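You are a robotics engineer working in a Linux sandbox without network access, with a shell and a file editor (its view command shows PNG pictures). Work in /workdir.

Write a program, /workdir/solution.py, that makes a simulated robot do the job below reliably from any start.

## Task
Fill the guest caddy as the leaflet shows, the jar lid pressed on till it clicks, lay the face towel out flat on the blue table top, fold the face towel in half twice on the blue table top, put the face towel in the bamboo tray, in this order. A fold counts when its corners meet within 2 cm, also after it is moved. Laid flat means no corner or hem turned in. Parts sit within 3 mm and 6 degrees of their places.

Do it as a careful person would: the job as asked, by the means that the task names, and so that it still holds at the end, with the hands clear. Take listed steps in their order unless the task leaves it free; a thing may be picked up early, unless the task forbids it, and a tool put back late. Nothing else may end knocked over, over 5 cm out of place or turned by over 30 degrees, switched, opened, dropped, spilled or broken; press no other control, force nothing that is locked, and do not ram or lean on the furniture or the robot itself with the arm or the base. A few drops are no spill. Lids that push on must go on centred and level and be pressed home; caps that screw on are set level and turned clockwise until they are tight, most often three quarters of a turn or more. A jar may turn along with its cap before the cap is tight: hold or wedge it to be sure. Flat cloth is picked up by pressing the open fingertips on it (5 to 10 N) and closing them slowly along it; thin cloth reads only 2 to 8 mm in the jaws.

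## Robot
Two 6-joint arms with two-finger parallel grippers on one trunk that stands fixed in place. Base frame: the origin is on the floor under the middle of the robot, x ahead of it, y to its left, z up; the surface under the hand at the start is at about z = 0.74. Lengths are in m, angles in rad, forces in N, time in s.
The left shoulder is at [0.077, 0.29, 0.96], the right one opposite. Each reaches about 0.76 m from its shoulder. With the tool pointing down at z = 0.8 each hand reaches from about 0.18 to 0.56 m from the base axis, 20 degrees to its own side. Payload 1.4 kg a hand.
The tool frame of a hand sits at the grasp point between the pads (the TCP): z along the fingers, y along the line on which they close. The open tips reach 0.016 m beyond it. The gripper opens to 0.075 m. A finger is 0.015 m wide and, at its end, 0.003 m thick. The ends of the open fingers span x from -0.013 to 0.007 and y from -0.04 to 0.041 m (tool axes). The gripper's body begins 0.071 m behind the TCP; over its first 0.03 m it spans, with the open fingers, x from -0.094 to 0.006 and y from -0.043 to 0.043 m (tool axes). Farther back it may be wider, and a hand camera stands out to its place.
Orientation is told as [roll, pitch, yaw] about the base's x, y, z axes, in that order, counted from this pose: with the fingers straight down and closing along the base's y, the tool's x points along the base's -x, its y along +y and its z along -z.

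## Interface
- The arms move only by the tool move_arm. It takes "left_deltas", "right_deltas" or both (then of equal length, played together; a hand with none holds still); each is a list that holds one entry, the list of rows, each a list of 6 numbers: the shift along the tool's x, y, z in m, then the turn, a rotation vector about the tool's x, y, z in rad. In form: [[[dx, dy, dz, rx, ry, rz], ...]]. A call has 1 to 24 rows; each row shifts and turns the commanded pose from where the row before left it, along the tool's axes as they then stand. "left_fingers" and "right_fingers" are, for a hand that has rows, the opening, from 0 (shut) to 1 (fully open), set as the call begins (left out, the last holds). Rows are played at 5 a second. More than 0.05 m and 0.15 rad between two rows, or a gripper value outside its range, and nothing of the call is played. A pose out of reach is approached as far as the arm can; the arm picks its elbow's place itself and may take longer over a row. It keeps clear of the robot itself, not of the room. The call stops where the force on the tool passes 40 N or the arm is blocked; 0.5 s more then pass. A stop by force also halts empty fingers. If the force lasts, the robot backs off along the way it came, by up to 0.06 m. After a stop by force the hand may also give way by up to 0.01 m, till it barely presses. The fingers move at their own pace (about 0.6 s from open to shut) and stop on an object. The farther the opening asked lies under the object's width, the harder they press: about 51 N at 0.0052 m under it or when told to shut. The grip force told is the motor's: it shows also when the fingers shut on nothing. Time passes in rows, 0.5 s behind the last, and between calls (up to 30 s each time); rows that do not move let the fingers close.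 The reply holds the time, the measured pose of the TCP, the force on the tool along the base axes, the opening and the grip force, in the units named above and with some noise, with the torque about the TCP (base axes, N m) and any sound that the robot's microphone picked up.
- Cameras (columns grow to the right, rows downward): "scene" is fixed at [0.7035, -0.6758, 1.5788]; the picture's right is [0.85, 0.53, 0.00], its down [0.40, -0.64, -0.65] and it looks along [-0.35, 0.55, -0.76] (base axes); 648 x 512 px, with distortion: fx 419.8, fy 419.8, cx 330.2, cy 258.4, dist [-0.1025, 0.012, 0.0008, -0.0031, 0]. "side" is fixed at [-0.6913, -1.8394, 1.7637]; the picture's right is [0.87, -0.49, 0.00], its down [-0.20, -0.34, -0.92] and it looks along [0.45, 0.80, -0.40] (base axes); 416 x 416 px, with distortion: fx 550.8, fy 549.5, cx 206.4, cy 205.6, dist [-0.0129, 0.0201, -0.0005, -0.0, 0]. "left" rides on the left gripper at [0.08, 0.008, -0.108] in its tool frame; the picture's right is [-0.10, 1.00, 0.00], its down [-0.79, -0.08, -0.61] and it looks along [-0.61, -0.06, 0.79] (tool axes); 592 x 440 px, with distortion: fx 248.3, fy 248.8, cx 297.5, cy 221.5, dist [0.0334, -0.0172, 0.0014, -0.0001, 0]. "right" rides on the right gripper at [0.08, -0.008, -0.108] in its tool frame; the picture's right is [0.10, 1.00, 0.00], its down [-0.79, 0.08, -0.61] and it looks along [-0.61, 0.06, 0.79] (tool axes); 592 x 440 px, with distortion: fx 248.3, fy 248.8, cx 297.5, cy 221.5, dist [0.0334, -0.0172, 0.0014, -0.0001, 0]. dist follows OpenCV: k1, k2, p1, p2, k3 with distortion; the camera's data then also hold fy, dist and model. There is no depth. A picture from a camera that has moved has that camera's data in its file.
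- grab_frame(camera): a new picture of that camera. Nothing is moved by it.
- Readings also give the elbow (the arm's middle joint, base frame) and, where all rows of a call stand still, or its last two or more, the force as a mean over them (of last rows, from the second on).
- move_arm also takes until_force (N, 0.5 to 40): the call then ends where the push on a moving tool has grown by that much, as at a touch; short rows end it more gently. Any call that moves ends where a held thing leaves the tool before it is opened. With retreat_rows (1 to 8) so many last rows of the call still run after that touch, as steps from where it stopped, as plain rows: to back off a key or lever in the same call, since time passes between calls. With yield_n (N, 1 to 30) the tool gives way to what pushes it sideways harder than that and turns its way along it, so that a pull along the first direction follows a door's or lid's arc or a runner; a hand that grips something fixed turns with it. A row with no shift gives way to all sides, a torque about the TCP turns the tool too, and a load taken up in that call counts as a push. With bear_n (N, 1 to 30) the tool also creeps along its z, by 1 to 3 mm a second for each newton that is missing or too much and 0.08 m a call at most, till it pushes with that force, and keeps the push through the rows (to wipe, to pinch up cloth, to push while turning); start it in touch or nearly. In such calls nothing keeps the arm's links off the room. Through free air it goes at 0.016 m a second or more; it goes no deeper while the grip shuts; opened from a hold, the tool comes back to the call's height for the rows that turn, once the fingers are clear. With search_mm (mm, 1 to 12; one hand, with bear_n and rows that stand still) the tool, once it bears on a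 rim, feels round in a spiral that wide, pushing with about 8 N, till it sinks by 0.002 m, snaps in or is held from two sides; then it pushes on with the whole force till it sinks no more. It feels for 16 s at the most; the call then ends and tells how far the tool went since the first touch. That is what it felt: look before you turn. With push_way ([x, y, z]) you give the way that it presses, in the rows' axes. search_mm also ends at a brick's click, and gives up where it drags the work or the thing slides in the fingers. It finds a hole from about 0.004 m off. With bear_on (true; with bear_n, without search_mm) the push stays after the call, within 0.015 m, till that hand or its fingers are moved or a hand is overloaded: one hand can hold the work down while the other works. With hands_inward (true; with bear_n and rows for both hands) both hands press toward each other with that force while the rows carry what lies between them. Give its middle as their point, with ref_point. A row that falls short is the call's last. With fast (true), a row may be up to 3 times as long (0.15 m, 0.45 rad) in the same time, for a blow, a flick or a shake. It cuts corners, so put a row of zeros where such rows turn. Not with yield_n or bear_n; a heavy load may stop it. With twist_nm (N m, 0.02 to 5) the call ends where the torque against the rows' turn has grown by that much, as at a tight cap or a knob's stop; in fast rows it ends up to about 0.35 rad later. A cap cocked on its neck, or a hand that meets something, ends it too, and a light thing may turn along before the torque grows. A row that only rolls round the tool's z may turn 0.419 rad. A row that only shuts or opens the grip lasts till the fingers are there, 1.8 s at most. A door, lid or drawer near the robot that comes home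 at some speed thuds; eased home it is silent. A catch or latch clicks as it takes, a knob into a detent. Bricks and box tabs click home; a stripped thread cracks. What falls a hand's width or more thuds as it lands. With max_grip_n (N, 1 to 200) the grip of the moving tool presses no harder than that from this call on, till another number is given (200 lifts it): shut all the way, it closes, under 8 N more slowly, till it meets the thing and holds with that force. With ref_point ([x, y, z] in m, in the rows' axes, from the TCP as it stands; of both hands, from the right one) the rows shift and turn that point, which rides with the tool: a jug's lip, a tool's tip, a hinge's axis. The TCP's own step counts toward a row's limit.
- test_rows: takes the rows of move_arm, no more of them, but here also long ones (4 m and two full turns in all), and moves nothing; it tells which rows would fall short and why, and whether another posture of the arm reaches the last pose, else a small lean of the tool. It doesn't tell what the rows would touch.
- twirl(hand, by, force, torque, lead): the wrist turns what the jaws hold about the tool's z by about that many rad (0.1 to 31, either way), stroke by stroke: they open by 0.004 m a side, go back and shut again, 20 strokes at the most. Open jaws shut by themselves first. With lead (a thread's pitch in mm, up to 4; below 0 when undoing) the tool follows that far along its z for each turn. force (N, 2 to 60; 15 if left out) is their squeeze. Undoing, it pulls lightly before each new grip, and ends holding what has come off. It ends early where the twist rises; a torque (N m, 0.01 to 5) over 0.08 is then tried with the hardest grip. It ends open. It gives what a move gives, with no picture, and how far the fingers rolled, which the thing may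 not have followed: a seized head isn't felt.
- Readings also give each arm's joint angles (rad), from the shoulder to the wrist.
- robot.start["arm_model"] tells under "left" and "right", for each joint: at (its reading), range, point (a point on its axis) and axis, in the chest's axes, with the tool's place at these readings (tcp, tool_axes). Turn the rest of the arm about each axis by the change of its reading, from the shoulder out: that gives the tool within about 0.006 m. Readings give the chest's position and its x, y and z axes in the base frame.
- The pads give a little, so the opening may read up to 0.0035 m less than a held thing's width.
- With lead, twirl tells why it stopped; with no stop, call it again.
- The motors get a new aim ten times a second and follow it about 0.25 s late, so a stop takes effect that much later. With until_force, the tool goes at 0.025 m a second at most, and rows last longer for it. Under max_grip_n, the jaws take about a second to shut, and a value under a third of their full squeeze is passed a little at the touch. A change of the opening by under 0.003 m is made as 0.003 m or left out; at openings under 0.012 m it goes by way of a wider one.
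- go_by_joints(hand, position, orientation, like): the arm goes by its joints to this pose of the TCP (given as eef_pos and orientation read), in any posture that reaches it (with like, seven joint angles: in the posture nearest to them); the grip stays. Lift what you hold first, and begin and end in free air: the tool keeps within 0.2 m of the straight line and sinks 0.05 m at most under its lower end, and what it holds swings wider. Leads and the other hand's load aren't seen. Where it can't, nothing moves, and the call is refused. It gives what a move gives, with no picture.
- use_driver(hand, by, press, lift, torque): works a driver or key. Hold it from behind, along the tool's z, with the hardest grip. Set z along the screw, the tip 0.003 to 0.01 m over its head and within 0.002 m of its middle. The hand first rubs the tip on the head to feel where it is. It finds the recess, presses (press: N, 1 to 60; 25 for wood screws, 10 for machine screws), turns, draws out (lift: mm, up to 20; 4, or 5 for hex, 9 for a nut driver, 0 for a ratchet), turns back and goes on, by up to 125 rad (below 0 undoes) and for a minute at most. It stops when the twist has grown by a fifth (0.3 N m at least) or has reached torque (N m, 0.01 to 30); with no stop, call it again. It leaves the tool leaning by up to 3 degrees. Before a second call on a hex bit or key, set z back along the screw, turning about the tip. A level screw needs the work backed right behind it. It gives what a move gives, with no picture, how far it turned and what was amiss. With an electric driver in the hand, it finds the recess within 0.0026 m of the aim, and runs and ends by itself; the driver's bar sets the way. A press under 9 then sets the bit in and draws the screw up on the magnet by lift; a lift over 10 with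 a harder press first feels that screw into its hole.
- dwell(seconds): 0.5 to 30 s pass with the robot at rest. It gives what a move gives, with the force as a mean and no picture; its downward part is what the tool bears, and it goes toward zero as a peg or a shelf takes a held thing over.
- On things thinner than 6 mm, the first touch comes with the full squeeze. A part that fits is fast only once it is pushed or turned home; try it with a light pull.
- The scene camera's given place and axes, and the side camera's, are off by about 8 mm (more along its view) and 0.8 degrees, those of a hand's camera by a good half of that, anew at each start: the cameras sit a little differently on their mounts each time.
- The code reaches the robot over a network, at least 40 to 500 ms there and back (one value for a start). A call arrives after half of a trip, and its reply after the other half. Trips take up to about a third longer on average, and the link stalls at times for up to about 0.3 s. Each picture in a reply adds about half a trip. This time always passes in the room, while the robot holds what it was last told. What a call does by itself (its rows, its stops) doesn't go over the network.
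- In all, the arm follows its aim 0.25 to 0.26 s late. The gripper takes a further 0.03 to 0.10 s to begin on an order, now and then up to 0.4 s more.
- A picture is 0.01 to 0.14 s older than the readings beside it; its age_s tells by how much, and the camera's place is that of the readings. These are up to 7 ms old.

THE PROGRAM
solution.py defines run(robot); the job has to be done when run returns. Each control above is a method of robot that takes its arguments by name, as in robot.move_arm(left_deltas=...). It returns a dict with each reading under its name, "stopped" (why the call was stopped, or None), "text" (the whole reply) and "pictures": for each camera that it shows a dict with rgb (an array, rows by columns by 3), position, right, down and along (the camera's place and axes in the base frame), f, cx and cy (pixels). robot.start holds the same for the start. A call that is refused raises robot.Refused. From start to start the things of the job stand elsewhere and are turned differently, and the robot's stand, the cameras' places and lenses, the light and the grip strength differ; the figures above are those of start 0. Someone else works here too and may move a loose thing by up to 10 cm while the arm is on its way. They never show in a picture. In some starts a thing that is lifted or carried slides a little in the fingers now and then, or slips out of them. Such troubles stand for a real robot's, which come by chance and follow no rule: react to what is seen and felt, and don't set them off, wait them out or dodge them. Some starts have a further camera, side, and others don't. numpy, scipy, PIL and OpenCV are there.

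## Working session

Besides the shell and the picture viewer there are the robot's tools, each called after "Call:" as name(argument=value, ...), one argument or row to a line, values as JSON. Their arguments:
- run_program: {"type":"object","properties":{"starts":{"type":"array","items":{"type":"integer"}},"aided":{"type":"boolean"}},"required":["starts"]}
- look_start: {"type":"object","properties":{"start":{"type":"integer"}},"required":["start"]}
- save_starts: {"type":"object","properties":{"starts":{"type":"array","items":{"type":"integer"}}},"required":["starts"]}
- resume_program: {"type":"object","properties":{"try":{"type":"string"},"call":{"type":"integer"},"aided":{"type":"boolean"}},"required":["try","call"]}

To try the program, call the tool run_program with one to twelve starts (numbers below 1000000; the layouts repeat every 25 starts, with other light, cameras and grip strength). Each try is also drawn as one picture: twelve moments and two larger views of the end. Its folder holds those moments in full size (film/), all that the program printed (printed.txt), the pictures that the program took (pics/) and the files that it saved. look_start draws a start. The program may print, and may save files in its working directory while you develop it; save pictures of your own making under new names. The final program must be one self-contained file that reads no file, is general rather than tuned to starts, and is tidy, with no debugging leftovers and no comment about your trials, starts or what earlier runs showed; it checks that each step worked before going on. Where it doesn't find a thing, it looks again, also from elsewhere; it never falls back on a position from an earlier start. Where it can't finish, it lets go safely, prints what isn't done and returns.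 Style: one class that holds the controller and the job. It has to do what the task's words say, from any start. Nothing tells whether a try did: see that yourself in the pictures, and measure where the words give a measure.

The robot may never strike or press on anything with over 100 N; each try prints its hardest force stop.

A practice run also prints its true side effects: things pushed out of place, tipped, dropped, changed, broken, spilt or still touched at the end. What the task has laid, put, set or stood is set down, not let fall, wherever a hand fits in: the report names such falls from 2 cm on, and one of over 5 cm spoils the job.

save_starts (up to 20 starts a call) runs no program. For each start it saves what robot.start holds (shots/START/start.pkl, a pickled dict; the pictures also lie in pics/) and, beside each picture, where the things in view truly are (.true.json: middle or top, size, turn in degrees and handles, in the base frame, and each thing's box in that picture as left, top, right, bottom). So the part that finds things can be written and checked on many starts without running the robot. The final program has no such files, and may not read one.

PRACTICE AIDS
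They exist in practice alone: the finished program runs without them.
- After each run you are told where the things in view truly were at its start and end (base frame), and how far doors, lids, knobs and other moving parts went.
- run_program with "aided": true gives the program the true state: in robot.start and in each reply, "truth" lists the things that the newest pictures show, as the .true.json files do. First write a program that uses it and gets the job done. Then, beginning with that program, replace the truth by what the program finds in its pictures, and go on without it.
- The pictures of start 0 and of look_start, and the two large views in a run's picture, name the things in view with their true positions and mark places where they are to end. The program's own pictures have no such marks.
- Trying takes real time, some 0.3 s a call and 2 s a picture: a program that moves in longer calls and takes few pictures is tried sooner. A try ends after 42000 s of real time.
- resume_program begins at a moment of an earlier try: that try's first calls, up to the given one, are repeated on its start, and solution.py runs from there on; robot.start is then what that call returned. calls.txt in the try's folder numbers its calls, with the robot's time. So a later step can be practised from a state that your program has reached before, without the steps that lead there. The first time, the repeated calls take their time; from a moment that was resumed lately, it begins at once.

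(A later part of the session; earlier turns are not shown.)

```bash
cd /workdir; dev/lg.sh 011 'lid|press' 150 4 | sed -n 8,32p; cat > /tmp/e1.py <<'E'
import sys; sys.path.insert(0,'/workdir/dev')
from ed import edit
edit('src/00_head.py',("from scipy.ndimage import gaussian_filter1d, map_coordinates, maximum_filter1d","from scipy.ndimage import gaussian_filter, gaussian_filter1d, map_coordinates, maximum_filter1d"),
 ("SAFE = 0.885    # an empty hand with its TCP above this passes over all things\n",""))
edit('src/20_shapes.py',
 ('"soap": (-0.0315, 0.022)','"soap": (-0.0315, 0.024)'),('"lid": (0.0335, 0.050)','"lid": (0.0335, 0.0545)'),
 ('def hold(name','# The open finger','''def hold(name, height, depth, grips, bed=("caddy",), force=25.0):
    """How a part is held: the height of the fingers' ends over its foot, how deep it goes into
    its seat, and what the fingers may come near to there.  Each grip is a width, a turn of the
    hand from the part's x, and how far the fingers are beside the part's middle."""
    return Record(height=height, depth=depth, bed=bed, force=force,
                  grips=[Record(width=width, turn=turn, aside=aside) for width, turn, aside in grips],
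                  rise=SHAPES[name].size[2] - height + 0.03)


HOLDS = {"dish": hold("dish", 0.017, 0.014, [(0.052, 0.0, 0.0)] + [
             (0.004, turn, side * aside) for turn, aside in ((0.0, 0.024), (np.pi / 2, 0.034))
             for side in (1, -1)]),
         "soap": hold("soap", 0.011, 0.01, [(0.037, 0.0, 0.0), (0.056, np.pi / 2, 0.0)],
                      ("caddy", "dish")),
         "jar": hold("jar", 0.028, 0.014, [(0.044, 0.0, 0.0)]),
         "lid": hold("lid", 0.004, 0.008, [(0.046, 0.0, 0.0)], ("jar",), 35.0),
         "bottle": hold("bottle", 0.042, 0.014, [(0.032, 0.0, 0.0)]),
         "mug": hold("mug", 0.064, 0.014, [(0.053, 0.0, 0.0)])}
# Where a part is tried in turn, beside where its seat seems to be, in the hand's x and y.
NUDGES = 0.0015 * np.array([(0, 0), (0, 0), (1, 0), (-1, 0), (0, 1), (0, -1)])

'''))
edit('src/30_vision.py',
 ('def hidden_by(view','def hidden_by(view'),
 ('def overlap(view','''def own_colours(view, name, p, axes, hidden):
    """Like colour_mask, for the colours that tell a thing near this pose from its surroundings."""
    canvas = np.zeros_like(hidden)
    draw_bodies(canvas, view, SHAPES[name].bodies, p, axes)
    core = cv2.erode(canvas, np.ones((11, 11), np.uint8))
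    near, far = (cv2.dilate(canvas, np.ones((size, size), np.uint8)) for size in (7, 41))
    bins = tuple(np.clip(values / step + 24, 0, 47).astype(int)
                 for values, step in ((view.red, 0.04), (view.blue, 0.05), (view.light, 0.2)))
    counts = np.zeros((2, 48, 48, 48), np.float32)
    for count, region in zip(counts, (core, far - near)):
        np.add.at(count, tuple(values[region > hidden] for values in bins), 1.0)
    inside, outside = gaussian_filter(counts, (0.0, 0.7, 0.7, 0.7))
    return (inside / (inside + outside + 0.3))[bins]


def overlap(view'''),
 ('def blob_seeds(view, name, hidden, allowed):','def blob_seeds(view, name, hidden, allowed, z=TABLE):'),
 ('on_plane(view, pixels, TABLE + model.size[2] / 2)','on_plane(view, pixels, z + model.size[2] / 2)'),
 ('def fit_thing(','def fit_fingers','''def fit_thing(view, name, p, axes, spread, hidden, start=None, mask=None):
    mask = colour_mask(view, SHAPES[name].colours) if mask is None else mask

    def edges_at(here, turned, span):
        if len(SHAPES[name].edges) and span <= 3:
            return [(*bright_edges(view, name, here, turned), None)]
        return [(*outline(view, name, here, turned), mask)]

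    return fit_edges(view, edges_at, p, axes, spread, (7, 4, 3, 2, 2), hidden, start)


def fit_closely(view, name, p, axes, spread, hidden, shifts=(0.0,)):
    """The best fit of a part in a near view, begun at these shifts along the tool's x."""
    fits = []
    for shift in shifts:
        start = Record(p=p + shift * view.tool[:, 0], axes=axes)
        for mask in (None, own_colours(view, name, start.p, axes, hidden)):
            fits.append(fit_thing(view, name, p, axes, spread, hidden, start, mask))
    best = max(fits, key=lambda fit: fit.count)
    fits.append(fit_thing(view, name, p, axes, spread, hidden, best,
                          own_colours(view, name, best.p, best.axes, hidden)))
    return max(fits[::-1], key=lambda fit: fit.count)


'''))
E
python /tmp/e1.py; cd dev; python - <<'E'
from lib import *
# mug colours from above
for r,ks in (('011_start13',(130,140)),('011_start21',None),('011_start6',None),('011_start4',None)):
    for k,J,v,rr in replay(r):
        T={NAMES.get(t['name']):t for t in rr['truth']}
        if v.hand!='left' or 'mug' not in T or 'centre' not in T['mug']: continue
        p,a=true_pose(T['mug'])
        if p[2]>.741 or norm(p[:2]-v.tcp[:2])>.02 or v.tcp[2]<.84: continue
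        c=np.zeros_like(v.dark); draw_bodies(c,v,SHAPES['mug'].bodies,p,a); c=cv2.erode(c,np.ones((15,15),np.uint8))>0
        for lo,hi in ((-9,-1.5),(-1.5,-1),(-1,-.5),(-.5,1)):
            m=c&(v.light>lo)&(v.light<=hi)
            if m.sum()>20: print(r,k,lo,m.sum(),np.percentile(v.red[m],[5,50,95]),np.percentile(v.blue[m],[5,50,95]),colour_mask(v,['teal'])[m].mean().round(2))
        break
E
```

```text
[83 106] see_part lid NOT FOUND
[91 121] see_part lid 0.80
[91 121] find ['caddy [-1.1,3.5,0.0] -0.5deg','tray [-5.5,9.9,0.0] -0.3deg','dish [0.9,0.5,0.0] -0.7deg','soap [0.7,0.3,-2.0] 1.2deg','jar [0.4,3.5,0.
[91 121] plan_hold lid {'pitch': 0.0,'yaw': -0.819,'put_yaw': 0.181,'take': 0.013,'put': 0.014}
[93 126] see_part lid 0.87
[93 126] fit_part lid [-2.4,0.1,0.0] share 0.70 n 61 []
[96 129] fit_part lid [-2.8,-0.1,0.0] share 0.61 n 42 []
[100 138] see_held lid twist [0.1,-4.0,0.1] [-0.2,-0.2,1.3] share 0.97 n 29 ['caddy'] est rel seat [1.3,3.3,29.4] true rel seat [0.0,3.5,33.0] yaw -81
[102 139] see_held lid twist [0.3,-8.5,-0.3] [-0.3,0.1,0.3] share 0.82 n 23 ['caddy'] est rel seat [0.4,1.6,20.9] true rel seat [-1.0,2.5,24.0] yaw -8
[105 143] go press 4.0 err [-0.0,0.3,1.0] F [5.  0.6 7.9] true rel seat [-1.0,-0.5,5.0] yaw -81 tilt 1
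[107 145] go press 12.0 err [-0.6,-0.1,-1.2] F [-2.8 -0.7 11.8] true rel seat [-2.0,-0.5,5.0] yaw -81 tilt 1
[108 147] go press 22.0 err [-0.5,0.1,-3.5] F [ 2.5  0.9 22. ] true rel seat [-1.0,-0.5,4.0] yaw -81 tilt 0
[109 149] go press 32.0 err [-8.6,-0.5,-33.3] F [ 6.   1.  19.2] true rel seat [-1.0,-0.5,4.0] yaw -81 tilt 0
[113 153] insert DONE lid true rel seat [-1.0,-0.5,4.0] yaw -81 tilt 0 caddy [-1.5,3.1,0.0] -0.5deg
[131 176] go press 4.0 err [-1.2,1.8,-2.9] F [-0.2 -0.6  4.8] true rel seat [-2.0,0.5,0.0] yaw -26 tilt 0
[153 201] go press 4.0 err [-1.1,1.7,-2.6] F [-3.  -0.7  2.7] true rel seat [-1.0,0.5,0.0] yaw 19 tilt 1
011_start13 130 -9 1363 [-1.19 -1.06 -0.85] [-0.08  0.06  0.14] 0.27
011_start13 130 -1.5 1402 [-1.09 -0.95 -0.8 ] [-0.08  0.06  0.13] 0.47
011_start13 130 -1 220 [-0.83 -0.51 -0.35] [-0.07  0.01  0.03] 0.83
011_start13 130 -0.5 1010 [-0.52 -0.41 -0.37] [-0.07  0.01  0.03] 0.79
011_start21 137 -9 1699 [-1.2  -1.04 -0.94] [-0.13 -0.03  0.02] 0.48
011_start21 137 -1.5 798 [-1.02 -0.89 -0.79] [-0.16 -0.08 -0.01] 0.88
011_start21 137 -1 878 [-0.65 -0.48 -0.4 ] [-0.11 -0.03 -0.01] 0.95
011_start21 137 -0.5 1618 [-0.59 -0.49 -0.4 ] [-0.11 -0.04 -0.02] 0.98
011_start6 122 -9 2187 [-1.25 -1.07 -0.82] [-0.19 -0.12 -0.07] 0.49
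011_start6 122 -1.5 463 [-1.1  -0.96 -0.72] [-0.14 -0.11 -0.06] 0.78
011_start6 122 -1 558 [-0.52 -0.38 -0.34] [-0.1  -0.04 -0.03] 0.88
011_start6 122 -0.5 474 [-0.49 -0.4  -0.33] [-0.1  -0.06 -0.03] 0.9
011_start4 138 -9 1892 [-1.18 -1.07 -0.55] [-0.1  -0.04  0.01] 0.48
011_start4 138 -1.5 826 [-1.1  -0.96 -0.66] [-0.09 -0.05 -0.01] 0.76
011_start4 138 -1 236 [-0.64 -0.37 -0.34] [-0.09 -0.02 -0.01] 0.85
011_start4 138 -0.5 663 [-0.51 -0.39 -0.34] [-0.09 -0.03 -0.02] 0.89
```

```bash
cd /workdir; cat > /tmp/e2.py <<'E'
import sys; sys.path.insert(0,'/workdir/dev')
from ed import edit
edit('src/20_shapes.py',
 ('''"teal": (-0.65, -0.09, 0.42, 0.17), "green": (-0.28, -0.54, 0.22, 0.27),''','''"teal": (-0.65, -0.07, 0.42, 0.18), "dark teal": (-1.05, -0.04, 0.35, 0.25),
    "green": (-0.28, -0.54, 0.22, 0.27),'''),
 ('''    "mug": shape(["teal"], [[circle(0.024, 0.0), circle(0.027, 0.085)]], (0.027, 0.027, 0.085)),''','''    "mug": shape(["teal", "dark teal"], [[circle(0.024, 0.0), circle(0.027, 0.085)]],
                 (0.027, 0.027, 0.085)),'''),
 ('("jar",), 35.0)','("jar",), 45.0)'))
edit('src/50_core.py',
 ('''        self.things = {}
        self.held = {}
        self.table_front = self.leaflet = self.heap = None
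''','''        self.things, self.held, self.seated, self.heard = {}, {}, [], []
        self.table_front = self.leaflet = self.heap = None
        self.cloth = np.empty((0, 2))
'''),
 ('''                self.things[name] = Record(p=np.array([x, y, TABLE]), axes=yawed(yaw))
''','''                self.things[name] = Record(p=np.array([x, y, TABLE]), axes=yawed(yaw))
        self.things.update({name: self.seat(name) for name in self.seated})
'''),
 ('''            if overlap(view, name, mask, hidden, thing.p, thing.axes)[1] < 0.3:
                return False
            self.spread[entries, entries] += np.square([0.0002, 0.0002, 0.001])
            found = locate(view, name, [self.mean[entries]], hidden)
            if found and self.fit_landmark(view, name, hidden, found):
                return True
''','''            shown = overlap(view, name, mask, hidden, thing.p, thing.axes)[1]
            if shown < 0.12:
                return False
            self.spread[entries, entries] += np.square([0.0002, 0.0002, 0.001])
            found = locate(view, name, [self.mean[entries]], hidden)
            if any(self.fit_landmark(view, name, hidden, start) for start in (found, thing) if start):
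                return True
            if shown < 0.3:
                return False
'''))
edit('src/55_move.py',
 ('''            self.reading = self.robot.move_arm(**options)
''','''            self.reading = self.robot.move_arm(**options)
            self.heard.append(self.reading.get("heard", ""))
'''))
edit('src/57_plan.py',("for level in (0.0, 0.86, 0.9, 0.95, 1.0):","for level in (0.0, 0.82, 0.86, 0.9, 0.95, 1.0):"))
edit('src/60_find.py',
 ('''                         for hand, (x, y, yaw, pitch) in zip(hands, lookouts)}, OPENING)''','''                         for hand, (x, y, yaw, pitch) in zip(hands, lookouts)},
                        None if self.held else OPENING)'''),
 ('''    def see_part(self''','    def find(','''    def level(self, name, xy):
        """The height of what a part at this place stands on."""
        seat, caddy = self.seat(name), solid_of("caddy", self.things["caddy"])
        if norm(xy[:2] - seat.p[:2]) < 0.007 and set(HOLDS[name].bed) <= {"caddy", *self.seated}:
            return seat.p[2]
        return TABLE + 2 * caddy.half[2] * (gaps(at(xy, TABLE + 0.01)[None], [caddy])[0] < 0)

    def see_part(self, views, name, near=None):
        """Finds a part that stands upright, anywhere or near a place; tells if it did."""
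        def allowed(x, y):
            point = np.array([[x, y, TABLE + 0.01]])
            return (0.14 < x < self.things["caddy"].p[0] + 0.2 and -0.3 < y < 0.68
                    and gaps(point, self.solids(*SHAPES)).min() > 0.0
                    and (near is None or norm(point[0, :2] - near[:2]) < 0.16))

        hidden, found, seat = [self.covered(view, name) for view in views], [], self.seat(name)
        for view, mask in zip(views, hidden):
            seeds = {z: [seed for seed in blob_seeds(view, name, mask, allowed, z)
                         if z == TABLE or self.level(name, np.array(seed)) > TABLE]
                     for z in (TABLE, TABLE + SHAPES["caddy"].size[2])}
            seeds[seat.p[2]] = [(*seat.p[:2], heading(seat.axes[:, 0]))]
            for z in seeds:
                thing = locate(view, name, seeds[z], mask, z)
                if (thing and thing.score > 0.4 and self.level(name, thing.p) == z
                        and all(norm(thing.p - other.p) > 0.01 for other in found)):
                    found.append(thing)
        for thing in found:
            seed = [*thing.p[:2], heading(thing.axes[:, 0])]
            again = [locate(view, name, [seed], mask, thing.p[2]) for view, mask in zip(views, hidden)]
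            scores = [a.score if norm(a.p - thing.p) < 0.02 else 0.0 for a in again if a]
            thing.score = np.mean(sorted(scores)[-2:])
        best = max(found, key=lambda thing: thing.score, default=None)
        if best is None or best.score < 0.55:
            return False
        self.things[name] = best
        return True

    def fit_part(self, view, name, hidden=None):
        """Sharpens a standing part's place by its outline in a near view; tells if it fits."""
        thing = self.things[name]
        turn = 0.1 if SHAPES[name].period else 1e-4
        spread = np.diag([0.004, 0.004, turn, 0.004, 0.004, 0.0007]) ** 2
        hidden = self.covered(view, name, *HOLDS[name].bed)
        if thing.p[2] == self.seat(name).p[2] and name in RECESSES:
            foot = np.vstack(SHAPES[name].bodies)[None].copy()
            foot[..., 2] = np.where(foot[..., 2] > 0.01, HOLDS[name].depth + 0.002, 0.0)
            draw_bodies(hidden, view, foot * [1.15, 1.15, 1.0], thing.p, thing.axes)
        fit = fit_closely(view, name, thing.p, thing.axes, spread, hidden)
        if fit.share > 0.4:
            self.things[name] = Record(p=at(fit.p, thing.p[2]), axes=yawed(heading(fit.axes[:, 0])))
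        return fit.share > 0.4

'''),
 ('def fit_part(self, view, name, hidden=None)','def fit_part(self, view, name)'),
 ('    def find(',None,'''    def find(self, names, hands=("left",)):
        """Looks for things from ever new places till all are found, and for other lost parts."""
        for shift in (0.0, 0.05, -0.05):
            views = self.survey(hands, shift)
            yellow, _ = plan_map(views, [colour_mask(view, ["towel"]) for view in views], CLOTH)
            self.cloth = PLAN[::10, ::10][yellow[::10, ::10] > 0.35]
            if "caddy" in self.things:
                if self.leaflet is None or self.table_front is None:
                    self.see_room(views)
                for name in SEATS:
                    if name not in self.things:
                        self.see_part(views, name)
            if all(name in self.things for name in names):
                return
        raise Trouble("cannot find the " + ", ".join(n for n in names if n not in self.things))
'''))
edit('src/70_towel.py',
 ('''        front = max(self.table_front + 0.01, STAND.half[0] + 0.03)
''','''        edge = self.table_front or self.things["tray"].p[0] - SHAPES["tray"].size[0]
        front = max(edge + 0.01, STAND.half[0] + 0.03)
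'''),
 ('''            xy, height = corner.xy + 0.04 * corner.inward, min(self.tip(hand)[2] - TABLE, 0.24)
            lines[hand] = [at(xy + height * ahead, self.tip(hand)[2]), at(xy, TABLE + 0.02)]
''','''            # Cloth that hangs from one corner is drawn on the slant, which squares one of its hems.
            way, most = (ahead, 0.24) if len(hanging) > 1 else (1.13 * corner.inward - 0.2 * ahead, 0.34)
            xy, z = corner.xy + 0.04 * corner.inward, self.tip(hand)[2]
            far = next((far for far in np.arange(min(z - TABLE, most), 0.0, -0.02)
                        if norm(xy + far * way - self.arms[hand].points[0, :2]) < 0.68), 0.0)
            lines[hand] = [at(xy + far * way, z), at(xy, TABLE + 0.02)]
'''))
E
python /tmp/e2.py; cat > src/65_parts.py <<'E'

    # ------------------------------------------------------------------------ the caddy's parts

    def seat(self, name):
        """The pose in which a part belongs."""
        caddy, (along, height) = self.things["caddy"], SEATS[name]
        return Record(p=caddy.p + caddy.axes @ [0.0, along, height], axes=caddy.axes)

    def obstacles(self, name, p, but=()):
        """What the hand has to keep off as it holds a part at a place, cloth included."""
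        near = self.cloth[norm(self.cloth - p[:2]) < 0.06]
        return self.solids(name, *but, *HOLDS[name].bed * (p[2] > TABLE)) + [
            solid(at(xy, TABLE), np.eye(3), (0.006, 0.006, 0.025), 0.006) for xy in near]

    def hold_pose(self, name, thing, grip, yaw, pitch):
        axes = tool_axes(yaw, pitch)
        return thing.p + HOLDS[name].height * UP + grip.aside * axes[:, 1] - axes @ PAD, axes

    def best_hold(self, name, thing, grip, pitch, slack, but=()):
        """How much room the left hand has at best as it gets round a part, and its yaw for that."""
        facing = self.bearing("left", thing.p)
        yaws = facing + np.arange(-2.0, 2.01, 0.2)
        if SHAPES[name].period:
            yaws = heading(thing.axes[:, 0]) + grip.turn + np.array([0.0, np.pi])
        best, solids = (-1.0, 0.0), self.obstacles(name, thing.p, but)
        for yaw in sorted(wrap(yaws - facing) + facing, key=lambda y: abs(y - facing / 2)):
            bias = 0.001 * abs(yaw - facing / 2)
            if best[0] > 0.01 - bias:
                break
            room = self.room("left", self.hold_pose(name, thing, grip, yaw, pitch),
                             min(grip.width + slack, OPENING), HOLDS[name].rise, solids)
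            best = max(best, (min(room, 0.01) - bias, yaw))
        return best

    def plan_hold(self, name, goal, but=()):
        """The grip, the hand's pitch, and its yaws at the part and at the goal, with the room that
        they leave; None where there is too little."""
        plans = []
        for i, grip in enumerate(HOLDS[name].grips):
            for pitch in PITCHES:
                take, yaw = self.best_hold(name, self.things[name], grip, pitch, 0.024, but)
                put, put_yaw = self.best_hold(name, goal, grip, pitch, 0.01) if take > 0 else (0, 0)
                if min(take, put) > 0.001:
                    value = min(take, put) + 0.2 * (take + put) - 0.006 * abs(pitch) - 0.004 * bool(i)
                    plans.append(Record(grip=grip, pitch=pitch, yaw=yaw, put_yaw=put_yaw, value=value))
            if any(plan.value > 0.006 for plan in plans):
                break
        return max(plans, key=lambda plan: plan.value, default=None)

    def free_places(self, name):
        """Places on the table where a part may wait, the freest first."""
        caddy, solids = self.things["caddy"], self.solids()
        edge = max(self.table_front or 0.0, STAND.half[0] + 0.04)

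        def freedom(xy):
            return min(0.09, gaps(at(xy, TABLE + 0.01)[None], solids).min(),
                       *norm(self.cloth - xy)) - 0.1 * norm(xy - self.things[name].p[:2])

        places = np.array(list(product(np.arange(edge + 0.07, 0.52, 0.03),
                                       caddy.p[1] + np.arange(-0.3, 0.24, 0.03))))
        return [Record(p=at(xy, TABLE), axes=caddy.axes)
                for xy in sorted(places, key=freedom, reverse=True)[:12]]

    def make_room(self, name):
        """Sets aside a part that keeps the hand from this one, or else this one itself."""
        loose = [other for other in SEATS if other in self.things and other not in self.seated]
        loose.sort(key=lambda other: norm(self.things[other].p - self.things[name].p))
        hindering = [other for other in loose[1:4] if self.plan_hold(name, self.seat(name), [other])]
        for other in hindering + loose[:3]:
            for place in self.free_places(other)[::2]:
                if self.plan_hold(other, place):
                    self.pick(other, place)
                    return self.set_down(other, place)
        raise Trouble(f"no way to take the {name}")

    def pick(self, name, goal):
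        """Takes a part up in a hold that also suits its goal."""
        hand, hold = "left", HOLDS[name]
        for _ in range(5):
            if name not in self.things:
                self.find([name])
            plan, before = self.plan_hold(name, goal), self.things[name]
            if plan is None:
                raise Trouble(f"no room to take the {name}")
            grip, opening = plan.grip, min(OPENING, plan.grip.width + 0.024)
            pose = self.hold_pose(name, before, grip, plan.yaw, plan.pitch)
            self.travel({hand: raised(pose, hold.rise)}, opening)
            view = self.look(hand)
            if not self.see_part([view], name, before.p):
                del self.things[name]
                continue
            self.fit_part(view, name)
            thing = self.things[name]
            turn = wrap(heading(thing.axes[:, 0]) - heading(before.axes[:, 0]), np.pi)
            turn *= bool(SHAPES[name].period)
            if norm(thing.p - before.p) < 0.008 and abs(turn) < 0.2:
                break
        else:
            raise Trouble(f"the {name} does not stay put")
        pose = self.hold_pose(name, thing, grip, plan.yaw + turn, plan.pitch)
        stop = self.go(hand, raised(pose, hold.rise - 0.005), raised(pose, 0.002), step=0.015)
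        self.settle(hand, pose, 0.002, 2)
        if stop or not self.fit_part(self.look(hand), name):
            raise Trouble(stop or f"the {name} is not between the fingers")
        (p, axes), thing = self.pose(hand), self.things[name]
        self.grip({hand: 0.0}, max_grip_n=hold.force)
        middle = (thing.p + hold.height * UP - p) @ axes * [1, 0, 1] - [0.0, grip.aside, 0.0]
        self.held[name] = Record(
            hand=hand, plan=plan, p=middle - hold.height * axes[2],
            axes=axes.T @ yawed(heading(axes[:, 1]) - np.pi / 2 - grip.turn),
            spread=np.diag([0.01 + abs(grip.aside), 0.06, 0.02, 0.003, 0.0007, 0.002]) ** 2)
        stop = self.has(name) and self.go(hand, raised(pose, hold.rise), step=0.015)
        if stop or not self.has(name):
            raise Trouble(stop or f"missed the {name}")

    def has(self, name):
        """Whether the jaws stand as wide as the part that they are meant to hold."""
        width = self.held[name].plan.grip.width
        return abs(self.reading["left_opening"] - width + 0.001) < min(0.005, 0.55 * width)

    def see_held(self, view, name):
        """Finds where the part sits in the fingers, in which it may have slid."""
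        held, turn = self.held[name], np.kron(np.eye(2), view.tool)
        fit = fit_closely(view, name, view.tcp + view.tool @ held.p, view.tool @ held.axes,
                          turn @ held.spread @ turn.T, self.covered(view, *SEATS), (0.0, 0.004, -0.004))
        if fit.share < 0.4 or not self.has(name):
            raise Trouble(f"the {name} is not where it was in the fingers")
        held.p, held.axes = (fit.p - view.tcp) @ view.tool, view.tool.T @ fit.axes

    def carry_pose(self, name, goal):
        """The pose of the hand that has the held part at the goal."""
        held = self.held[name]
        axes = goal.axes @ held.axes.T
        turn = wrap(held.plan.put_yaw - heading(axes[:, 1]) + np.pi / 2)
        if SHAPES[name].period:
            turn = np.pi * round(turn / np.pi)
        axes = yawed(turn) @ axes
        return goal.p - axes @ held.p, axes

    def release(self, name):
        """Takes the strain off the left arm, opens its fingers a little and lifts them clear."""
        held = self.held.pop(name)
        self.go("left", self.pose("left"))
        self.grip({"left": max(held.plan.grip.width + 0.01, 0.018)}, rows=2)
        self.go("left", raised(self.pose("left"), HOLDS[name].rise), step=0.015)

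    def set_down(self, name, place):
        pose = self.carry_pose(name, place)
        self.travel({"left": raised(pose, 0.025)})
        self.go("left", pose, step=0.006, press=4.0, rest=1)
        self.things[name] = place
        self.release(name)

    def insert(self, name):
        """Lines the held part up just over its seat and lowers it; anew where it does not go home."""
        hand, depth = "left", HOLDS[name].depth
        for nudge in NUDGES:
            for _ in range(3):
                goal = raised(self.carry_pose(name, self.seat(name)), depth + 0.016)
                self.travel({hand: goal})
                view = self.look(hand)
                self.see_held(view, name)
                if "caddy" not in view.landmarks:
                    self.survey([hand])
                elif norm(self.carry_pose(name, self.seat(name))[0] - goal[0]) < depth + 0.024:
                    break
            for over in (0.008, 0.004):
                p, axes = self.carry_pose(name, self.seat(name))
                pose = p + at(axes[:2, :2] @ nudge, 0.0), axes
                self.go(hand, raised(pose, depth + over), step=0.01)
                self.settle(hand, raised(pose, depth + over))
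                if over > 0.005:
                    self.see_held(self.look(hand), name)
            if self.goes_home(name, pose):
                return self.release(name)
            self.go(hand, raised(pose, depth + 0.012), step=0.008)
        raise Trouble(f"the {name} does not go into its seat")

    def goes_home(self, name, pose):
        """Lowers the part; the lid has to click, the soap to lie true, and the others to sink in."""
        hand, self.heard = "left", []
        self.go(hand, pose, step=0.005, press=1.5 if name == "soap" else 4.0, rest=1)
        off = self.pose(hand)[0] - pose[0]
        if name == "soap":
            return norm(off[:2]) < 0.0015 and off[2] < 0.005
        if name == "lid":
            for force in (12.0, 18.0, 24.0, 30.0):
                if "snap" not in "".join(self.heard):
                    self.go(hand, self.pose(hand), press=force, rest=1)
            return "snap" in "".join(self.heard)
        if off[2] > 0.004:
            self.go(hand, self.pose(hand), press=9.0, rest=1)
        return self.pose(hand)[0][2] - pose[0][2] < 0.006

    def check_seated(self, name):
        """Looks at the part that was just let go."""
        view = self.look("left")
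        seat = self.things[name] = self.seat(name)
        if not self.fit_part(view, name):
            raise Trouble(f"the {name} is not in its seat")
        thing = self.things[name]
        turn = wrap(heading(thing.axes[:, 0]) - heading(seat.axes[:, 0]), np.pi)
        if norm(thing.p - seat.p) > (0.002 if name == "soap" else 0.005) or abs(turn) > 0.07:
            raise Trouble(f"the {name} sits askew")
        self.seated.append(name)

    def free_hand(self):
        """After a mishap: sets down what the left hand still has, and lifts the hand clear."""
        for name in list(self.held):
            self.grip({"left": 0.0}, max_grip_n=HOLDS[name].force)
            plan = self.held[name].plan
            for place in self.free_places(name) * self.has(name):
                room, plan.put_yaw = self.best_hold(name, place, plan.grip, plan.pitch, 0.01)
                if room > 0.003:
                    return self.set_down(name, place)
            del self.things[name]
            self.release(name)
        self.go("left", self.lifted("left", self.pose("left"), 0.86), step=0.015)

    def seat_part(self, name):
        for _ in range(8):
            try:
                self.free_hand()
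                if name not in self.things:
                    self.find([name])
                if self.plan_hold(name, self.seat(name)) is None:
                    self.make_room(name)
                    continue
                self.pick(name, self.seat(name))
                self.insert(name)
                return self.check_seated(name)
            except Trouble as trouble:
                print("Caddy:", trouble)
        raise Trouble(f"the {name} is not in its seat")
E
cat > src/90_job.py <<'E'

    # ------------------------------------------------------------------------ the job

    def look_around(self):
        with suppress(Trouble):
            self.find([*LANDMARK, *SEATS], HANDS)
        if any(name not in self.things for name in LANDMARK):
            raise Trouble("cannot find the caddy and the tray")
        self.park("right")

    def do_job(self):
        steps = [("find the things", self.look_around)]
        steps += [(f"put the {name} in its place", partial(self.seat_part, name)) for name in SEATS]
        steps += [("fold the towel and put it in the tray", self.do_towel)]
        try:
            while steps:
                steps[0][1]()
                del steps[0]
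        except (Trouble, self.robot.Refused) as trouble:
            print(f"Giving up: {trouble}.  Not done:", "; ".join(words for words, _ in steps))
        else:
            print("The job is done.")
        with suppress(Trouble, self.robot.Refused):
            if self.held:
                self.free_hand()
            self.park(*HANDS)


def run(robot):
    GuestCaddyJob(robot).do_job()
E
cd dev; cat > /tmp/tp.py <<'E'
from t_plan import *
for s in range(25):
    J,T=true_job(s)
    v=make_view(load(s)['pictures']['scene']); v.own=np.zeros(v.rgb.shape[:2],np.uint8)
    rgb=cv2.blur(v.rgb,(3,3))+4; m=(np.log(rgb[...,2]/rgb[...,1])<-.8)&(rgb[...,0]>80)
    y,_=plan_map([v],[m],CLOTH); J.cloth=PLAN[::10,::10][y[::10,::10]>.35]; J.cloth=J.cloth[norm(J.cloth-T['face towel']['centre'][:2])<.16] if 'face towel' in T else J.cloth[:0]
    t0=time.time(); out=[]
    for n in SEATS:
        if n not in J.things: out.append(n+' ?'); J.things[n]=J.seat(n); J.seated.append(n); continue
        P=J.plan_hold(n,J.seat(n)); p=J.things[n].p
        out.append('%s NONE(%.2f,%.2f)'%(n,*p[:2]) if P is None else '%s%d %.2f %+.1f %+.1f %2.0f'%(n[:2],HOLDS[n].grips.index(P.grip),P.pitch,P.yaw,P.put_yaw,P.value*1000)); J.things[n]=J.seat(n); J.seated.append(n)
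    print(s,len(J.cloth),' | '.join(out),'%.0fs'%(time.time()-t0))
E
cp /tmp/tp.py t_plan3.py; python t_plan3.py
```

```text
Traceback (most recent call last):
  File "/workdir/dev/t_plan3.py", line 10, in <module>
    P=J.plan_hold(n,J.seat(n)); p=J.things[n].p
  File "/tmp/all.py", line 1453, in plan_hold
    take, yaw = self.best_hold(name, self.things[name], grip, pitch, 0.024, but)
                ~~~~~~~~~~~~~~^^^^^^^^^^^^^^^^^^^^^^^^^^^^^^^^^^^^^^^^^^^^^^^^^^
  File "/tmp/all.py", line 1437, in best_hold
    best, solids = (-1.0, 0.0), self.obstacles(name, thing.p, but)
                                ~~~~~~~~~~~~~~^^^^^^^^^^^^^^^^^^^^
  File "/tmp/all.py", line 1424, in obstacles
    return self.solids(name, *but, *HOLDS[name].bed * (p[2] > TABLE)) + [
                                    ~~~~~~~~~~~~~~~~^~~~~~~~~~~~~~~~
TypeError: can't multiply sequence by non-int of type 'numpy.bool'
```

```bash
cd /workdir/dev; python - <<'E'
from ed import edit
edit('src/65_parts.py',('''        return self.solids(name, *but, *HOLDS[name].bed * (p[2] > TABLE)) + [
''','''        bed = HOLDS[name].bed if p[2] > TABLE else ()
        return self.solids(name, *but, *bed) + [
'''))
E
python t_plan3.py
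```

```text
0 254 di0 0.00 -0.2 -0.0 13 | so0 0.00 -0.4 -0.0 13 | ja0 0.00 -0.3 -0.5 13 | li0 0.00 +0.8 -0.1 13 | bo0 0.00 -0.4 +0.0 14 | mu0 0.00 +0.1 -0.7 13 4s
1 287 di0 0.15 -1.1 +0.0 12 | so0 0.70 -0.4 +0.0  9 | ja0 0.00 +0.1 +0.8 13 | li0 0.15 -0.2 -0.2 13 | bo0 0.30 -0.1 -0.2 12 | mu0 0.00 +0.0 +1.2 13 5s
2 226 di0 0.15 +1.0 +0.0 12 | so0 0.15 -0.5 +0.0 13 | ja0 0.00 +0.1 -0.8 13 | li0 0.00 +0.3 -0.8 13 | bo0 0.30 -0.4 -0.0 12 | mu0 0.15 +0.2 +0.8 12 5s
3 294 di0 0.00 +1.4 +0.0 12 | so1 -0.20 +0.2 +1.6 -1 | ja0 0.00 -0.2 -0.4 13 | li0 0.00 +0.5 +0.2 14 | bo0 0.00 -0.5 -0.1 14 | mu0 0.00 +0.3 +0.9 13 4s
4 263 di0 0.00 -0.1 +0.0 14 | so0 0.00 +0.9 +0.0 13 | ja0 0.15 +0.3 -0.4 12 | li0 0.00 -0.4 +0.2 14 | bo0 0.00 -0.2 -0.1 14 | mu0 0.00 +0.3 +0.9 13 3s
5 281 di4 0.00 -1.7 -1.6  8 | soap NONE(0.59,0.51) | ja0 0.30 -0.1 -0.4 12 | li0 0.30 -0.3 +0.0 12 | bo0 0.30 -0.2 -0.2 12 | mu0 0.30 +0.2 +0.8 11 7s
6 282 di0 0.00 -1.4 -0.0 12 | so0 0.00 +1.6 -0.0 13 | ja0 0.00 +0.3 -0.4 13 | li0 0.15 +0.1 +0.2 13 | bo0 0.00 -0.2 -0.1 14 | mu0 0.00 +0.2 +0.9 13 4s
7 284 di0 0.00 -1.9 -0.0 12 | so0 0.00 +1.1 -0.0 12 | ja0 0.00 -0.1 -0.5 14 | li0 0.00 -0.9 -0.1 13 | bo0 0.15 -0.2 -0.3 13 | mu0 0.00 +0.0 -0.8 13 4s
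8 289 di0 0.00 +0.8 -0.0 13 | so0 0.15 +0.3 -0.0 13 | ja0 0.00 -0.3 -0.4 13 | li0 0.00 -0.4 -0.2 14 | bo0 0.15 +0.2 -0.3 13 | mu0 0.00 +0.0 -0.6 13 3s
9 261 di0 0.00 +0.7 +0.0 13 | so0 0.00 -0.8 +0.0 11 | ja0 0.00 +0.6 -0.5 13 | li0 0.00 +0.5 +0.1 11 | bo0 0.00 +0.1 -0.0 14 | mu0 0.00 +0.2 +0.8 13 4s
10 79 di0 0.00 -1.3 +0.0 13 | so0 0.00 +0.2 +0.0 14 | ja0 0.00 -0.4 -0.5 13 | li0 0.30 +1.0 +0.1 11 | bo0 0.00 -0.1 -0.0 14 | mu0 0.00 +0.0 +0.8 13 3s
11 307 di0 0.15 -0.9 -0.0 12 | so0 0.15 -1.1 -0.0 12 | ja0 0.00 +0.0 +0.7 13 | li0 0.00 -1.2 +0.7 13 | bo0 0.30 -0.2 -0.1 12 | mu0 0.00 -0.2 -1.1 13 4s
12 282 di0 0.00 -0.5 +0.0 14 | soap NONE(0.26,0.30) | ja0 0.00 +0.3 -0.4 13 | li0 0.00 +0.2 +0.2 14 | bo0 0.00 -0.4 -0.1 14 | mu0 0.00 +0.1 +0.9 13 4s
13 247 di1 0.15 -0.2 -0.0  9 | so0 0.15 -0.6 -0.0 13 | ja0 0.00 -0.0 +0.7 13 | li0 0.00 +0.2 +0.7 13 | bo0 0.30 -0.1 -0.1 12 | mu0 0.00 +0.1 -1.1 13 6s
14 253 di0 0.15 -0.1 -0.0 13 | so0 0.15 +0.5 -0.0 11 | ja0 0.00 -0.2 +0.9 13 | li0 0.15 -0.2 -0.1 13 | bo0 0.45 -0.5 -0.3 11 | mu0 0.15 +0.1 -0.7 12 5s
15 151 di0 0.00 -0.4 -0.0 14 | so0 0.00 +1.9 -0.0 12 | ja0 0.00 +0.2 -0.4 13 | li0 0.00 +0.3 +0.2 14 | bo0 0.00 -0.8 -0.1 13 | mu0 0.00 +0.3 +0.9 13 3s
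16 178 di0 0.00 -1.6 -0.0 12 | so0 0.00 -1.3 -0.0 12 | ja0 0.00 -0.2 -0.4 13 | li0 0.00 -0.4 +0.2 14 | bo0 0.00 +0.3 -0.1 14 | mu0 0.00 -1.1 +0.9 12 3s
17 251 di0 0.00 -1.1 +0.0 13 | so0 0.00 -1.0 +0.0 13 | ja0 0.00 -0.5 -0.5 13 | li0 -0.40 -0.7 +0.9  1 | bo0 0.00 +0.0 -0.2 14 | mu0 0.00 +0.3 -0.7 13 4s
18 265 di2 -0.20 -0.7 -0.0  9 | so1 -0.20 +0.1 -1.6 -1 | ja0 0.00 -0.3 -0.4 14 | li0 0.00 -1.7 -0.0 12 | bo0 0.00 -0.4 -0.3 14 | mu0 0.00 +0.1 -0.6 13 4s
19 250 di1 0.30 -0.6 -0.0  6 | so0 0.45 -1.5 -0.0 10 | ja0 0.60 -0.3 -0.2  1 | li0 0.30 +0.1 -0.0 12 | bo0 0.60 -0.4 +0.1 10 | mu0 0.30 -0.3 -0.7 11 7s
20 262 di0 0.00 -2.1 +0.0 12 | so0 -0.20 +0.2 +0.0  4 | ja0 0.00 -0.1 -0.5 13 | li0 0.00 +1.2 +0.1 13 | bo0 0.00 -0.3 -0.1 14 | mu0 0.00 +0.3 -0.6 13 4s
21 276 di0 0.00 -0.1 -0.0 14 | so0 0.15 -1.1 -0.0 12 | ja0 0.00 +0.5 -0.8 13 | li0 0.00 +0.9 -0.8 13 | bo0 0.15 -0.1 -0.1 13 | mu0 0.00 -1.5 -1.3 12 5s
22 249 di0 0.30 -0.5 -0.0 12 | so0 0.30 +0.6 -0.0  3 | ja0 0.30 -0.2 -0.3 12 | li0 0.30 -0.0 -0.1 12 | bo0 0.45 -0.4 -0.2 11 | mu0 0.30 +0.0 -0.6 11 8s
23 262 di0 0.00 -0.8 +0.0 13 | so0 0.00 -0.3 +0.0 14 | ja0 0.00 -0.3 -0.4 14 | li0 0.00 -0.5 -0.0 14 | bo0 0.00 +0.0 -0.3 14 | mu0 0.00 +0.1 -0.6 13 4sTraceback (most recent call last):
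  File "/workdir/dev/t_plan3.py", line 3, in <module>
    J,T=true_job(s)
        ~~~~~~~~^^^
  File "/workdir/dev/t_plan.py", line 5, in true_job
    t=T['bamboo tray']['centre']; T['guest caddy']=dict(centre=[t[0]+.075,t[1]+.66],foot_top_z=[.74],yaw=-90)
      ~^^^^^^^^^^^^^^^
KeyError: 'bamboo tray'
```

```bash
cd /workdir/dev; python - <<'E'
from ed import edit
edit('src/65_parts.py',
 ('''    def plan_hold(self, name, goal, but=()):
        """The grip, the hand's pitch, and its yaws at the part and at the goal, with the room that
        they leave; None where there is too little."""''','''    def plan_hold(self, name, goal, least=0.001, but=()):
        """The grip, the hand's pitch, and its yaws at the part and at the goal; None where they
        leave less than the least room."""'''),
 ('if min(take, put) > 0.001:','if min(take, put) > least:'),
 ('''    def make_room(self''','    def pick(','''    def make_room(self, name):
        """Sets aside a part that keeps the hand from this one, or else this one itself; tells
        if it did."""
        loose = [other for other in SEATS if other in self.things and other not in self.seated]
        loose.sort(key=lambda other: norm(self.things[other].p - self.things[name].p))
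        hindering = [other for other in loose[1:4]
                     if self.plan_hold(name, self.seat(name), ROOMY, [other])]
        for other in hindering + loose[:3]:
            for place in self.free_places(other)[::2]:
                if self.plan_hold(other, place, ROOMY):
                    self.pick(other, place)
                    self.set_down(other, place)
                    return True
        return False

'''),
 ('''        for _ in range(8):
            try:
                self.free_hand()''','''        for attempt in range(8):
            try:
                self.free_hand()'''),
 ('''                if self.plan_hold(name, self.seat(name)) is None:
                    self.make_room(name)
                    continue
''','''                cramped = self.plan_hold(name, self.seat(name), ROOMY if attempt < 2 else 0.001) is None
                if cramped and self.make_room(name):
                    continue
'''))
edit('src/20_shapes.py',('# Where a part is tried in turn','ROOMY = 0.004   # a gap beside the hand that its errors seldom use up\n# Where a part is tried in turn'))
edit('dev/t_plan.py',("    if 'guest caddy' not in T:\n","    if 'guest caddy' not in T and 'bamboo tray' not in T: T=layout(1)\n    if 'guest caddy' not in T:\n"))
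s=open('t_plan3.py').read()
s=s.replace("for s in range(25):","for s in [3,5,12,17,18,19,20,22]:").replace("        P=J.plan_hold(n,J.seat(n)); p=","""        for a in range(3):
            if J.plan_hold(n,J.seat(n),ROOMY if a<2 else .001) is None:
                J.pick=lambda *a:None; J.set_down=lambda o,pl:(out.append('MOVE %s %s->%s'%(o,J.things[o].p[:2],pl.p[:2])),J.things.update({o:pl}))
                if not J.make_room(n): out.append('noroom'); break
        P=J.plan_hold(n,J.seat(n)); p=""").replace("' | '.join(out)","' | '.join(o for o in out if not re.search(' 1[0-4]$',o))").replace("from t_plan import *","from t_plan import *\nimport re")
open('t_plan3.py','w').write(s)
E
python t_plan3.py
```

```text
3 294 MOVE jar [0.32 0.35]->[0.4  0.58] | so1 -0.20 +0.2 +1.6  7 19s
5 281 di4 0.00 -1.7 -1.6  8 | MOVE soap [0.59 0.51]->[0.4  0.41] 25s
12 282 MOVE mug [0.35 0.34]->[0.28 0.16] | so1 -0.20 +0.8 +1.6  7 13s
17 251 MOVE bottle [0.28 0.31]->[0.28 0.15] 18s
18 265 di2 -0.20 -0.7 -0.0  9 | MOVE jar [0.3  0.18]->[0.28 0.07] | so1 -0.20 +0.1 -1.6  7 14s
19 250 di1 0.30 -0.6 -0.0  6 | MOVE bottle [ 0.43 -0.08]->[ 0.37 -0.16] 21s
20 262 MOVE jar [0.3  0.27]->[0.31 0.05] 8s
22 249 MOVE jar [0.47 0.23]->[0.37 0.16] 17s
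```

```bash
cd /workdir/dev; python - <<'E'
from lib import *
ims=[]
for s in (0,3,6,15,16,21):
    st=load(s)
    for c in ('scene',):
        v=make_view(st['pictures'][c]); o=big(v,1); T=layout(s); cy=T['guest caddy']['centre'][1]
        for dy,col in ((.29,(0,255,0)),(.39,(0,0,255)),(.49,(255,0,0))):
            for z in (0.,.74)[:1+(dy<.3)]: dots(o,project(v,np.array([[x,cy+dy,z] for x in np.arange(-1.5,1.2,.02)])),1,col,1)
        ims.append(o)
montage(ims,3,'/workdir/view/a.png',.9,labels='0 3 6 15 16 21'.split())
E
```

```text
(no output)
```

View /workdir/view/a.png

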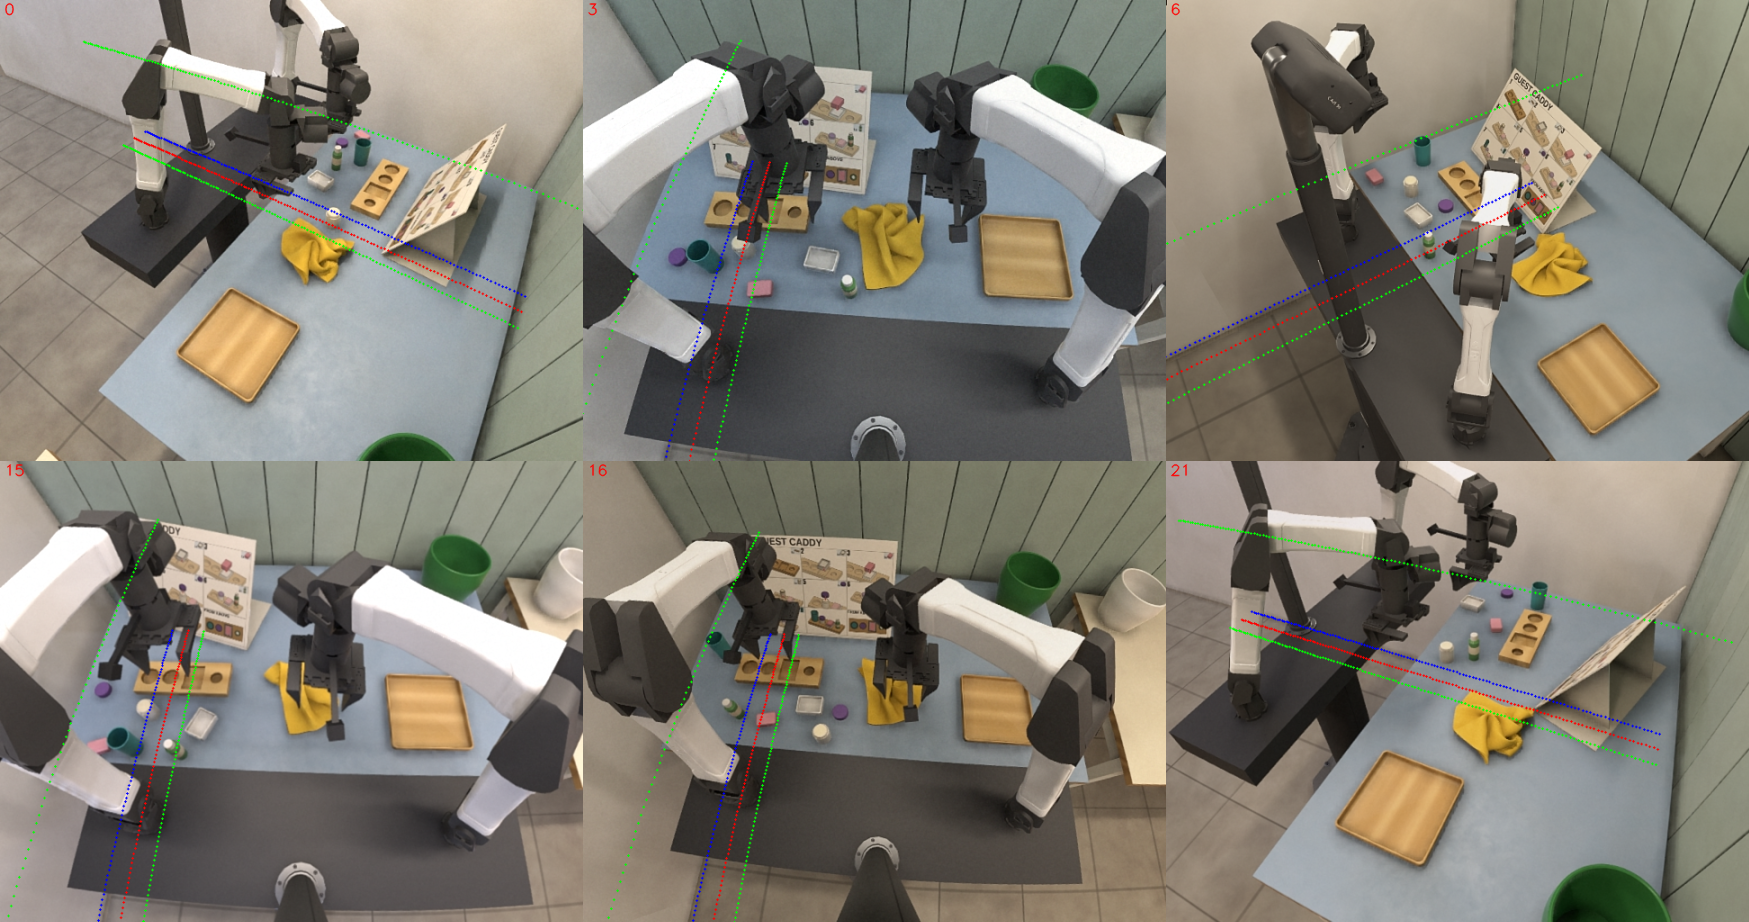

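```bash
cd /workdir/dev; python - <<'E'
from lib import *
ims=[]
for s in (0,21,9,13):
    st=load(s); v=make_view(st['pictures']['scene']); T=layout(s); cy=T['guest caddy']['centre'][1]
    g=np.moveaxis(np.mgrid[.3:-2.2:-1/200,cy+1.3:cy-.3:-1/200],0,-1)
    o=np.ascontiguousarray(sample(v.rgb,project(v,np.dstack([g,np.zeros(g.shape[:2])]))).astype(np.uint8)[...,::-1])
    for dy in (.29,.39,.49,.59,.69,.79): o[::4,int((1.3-dy)*200)]=(0,0,255) if dy>.3 else (0,255,0)
    ims.append(o)
montage(ims,4,'/workdir/view/a.png',1,labels='0 21 9 13'.split())
E
```

```text
(no output)
```

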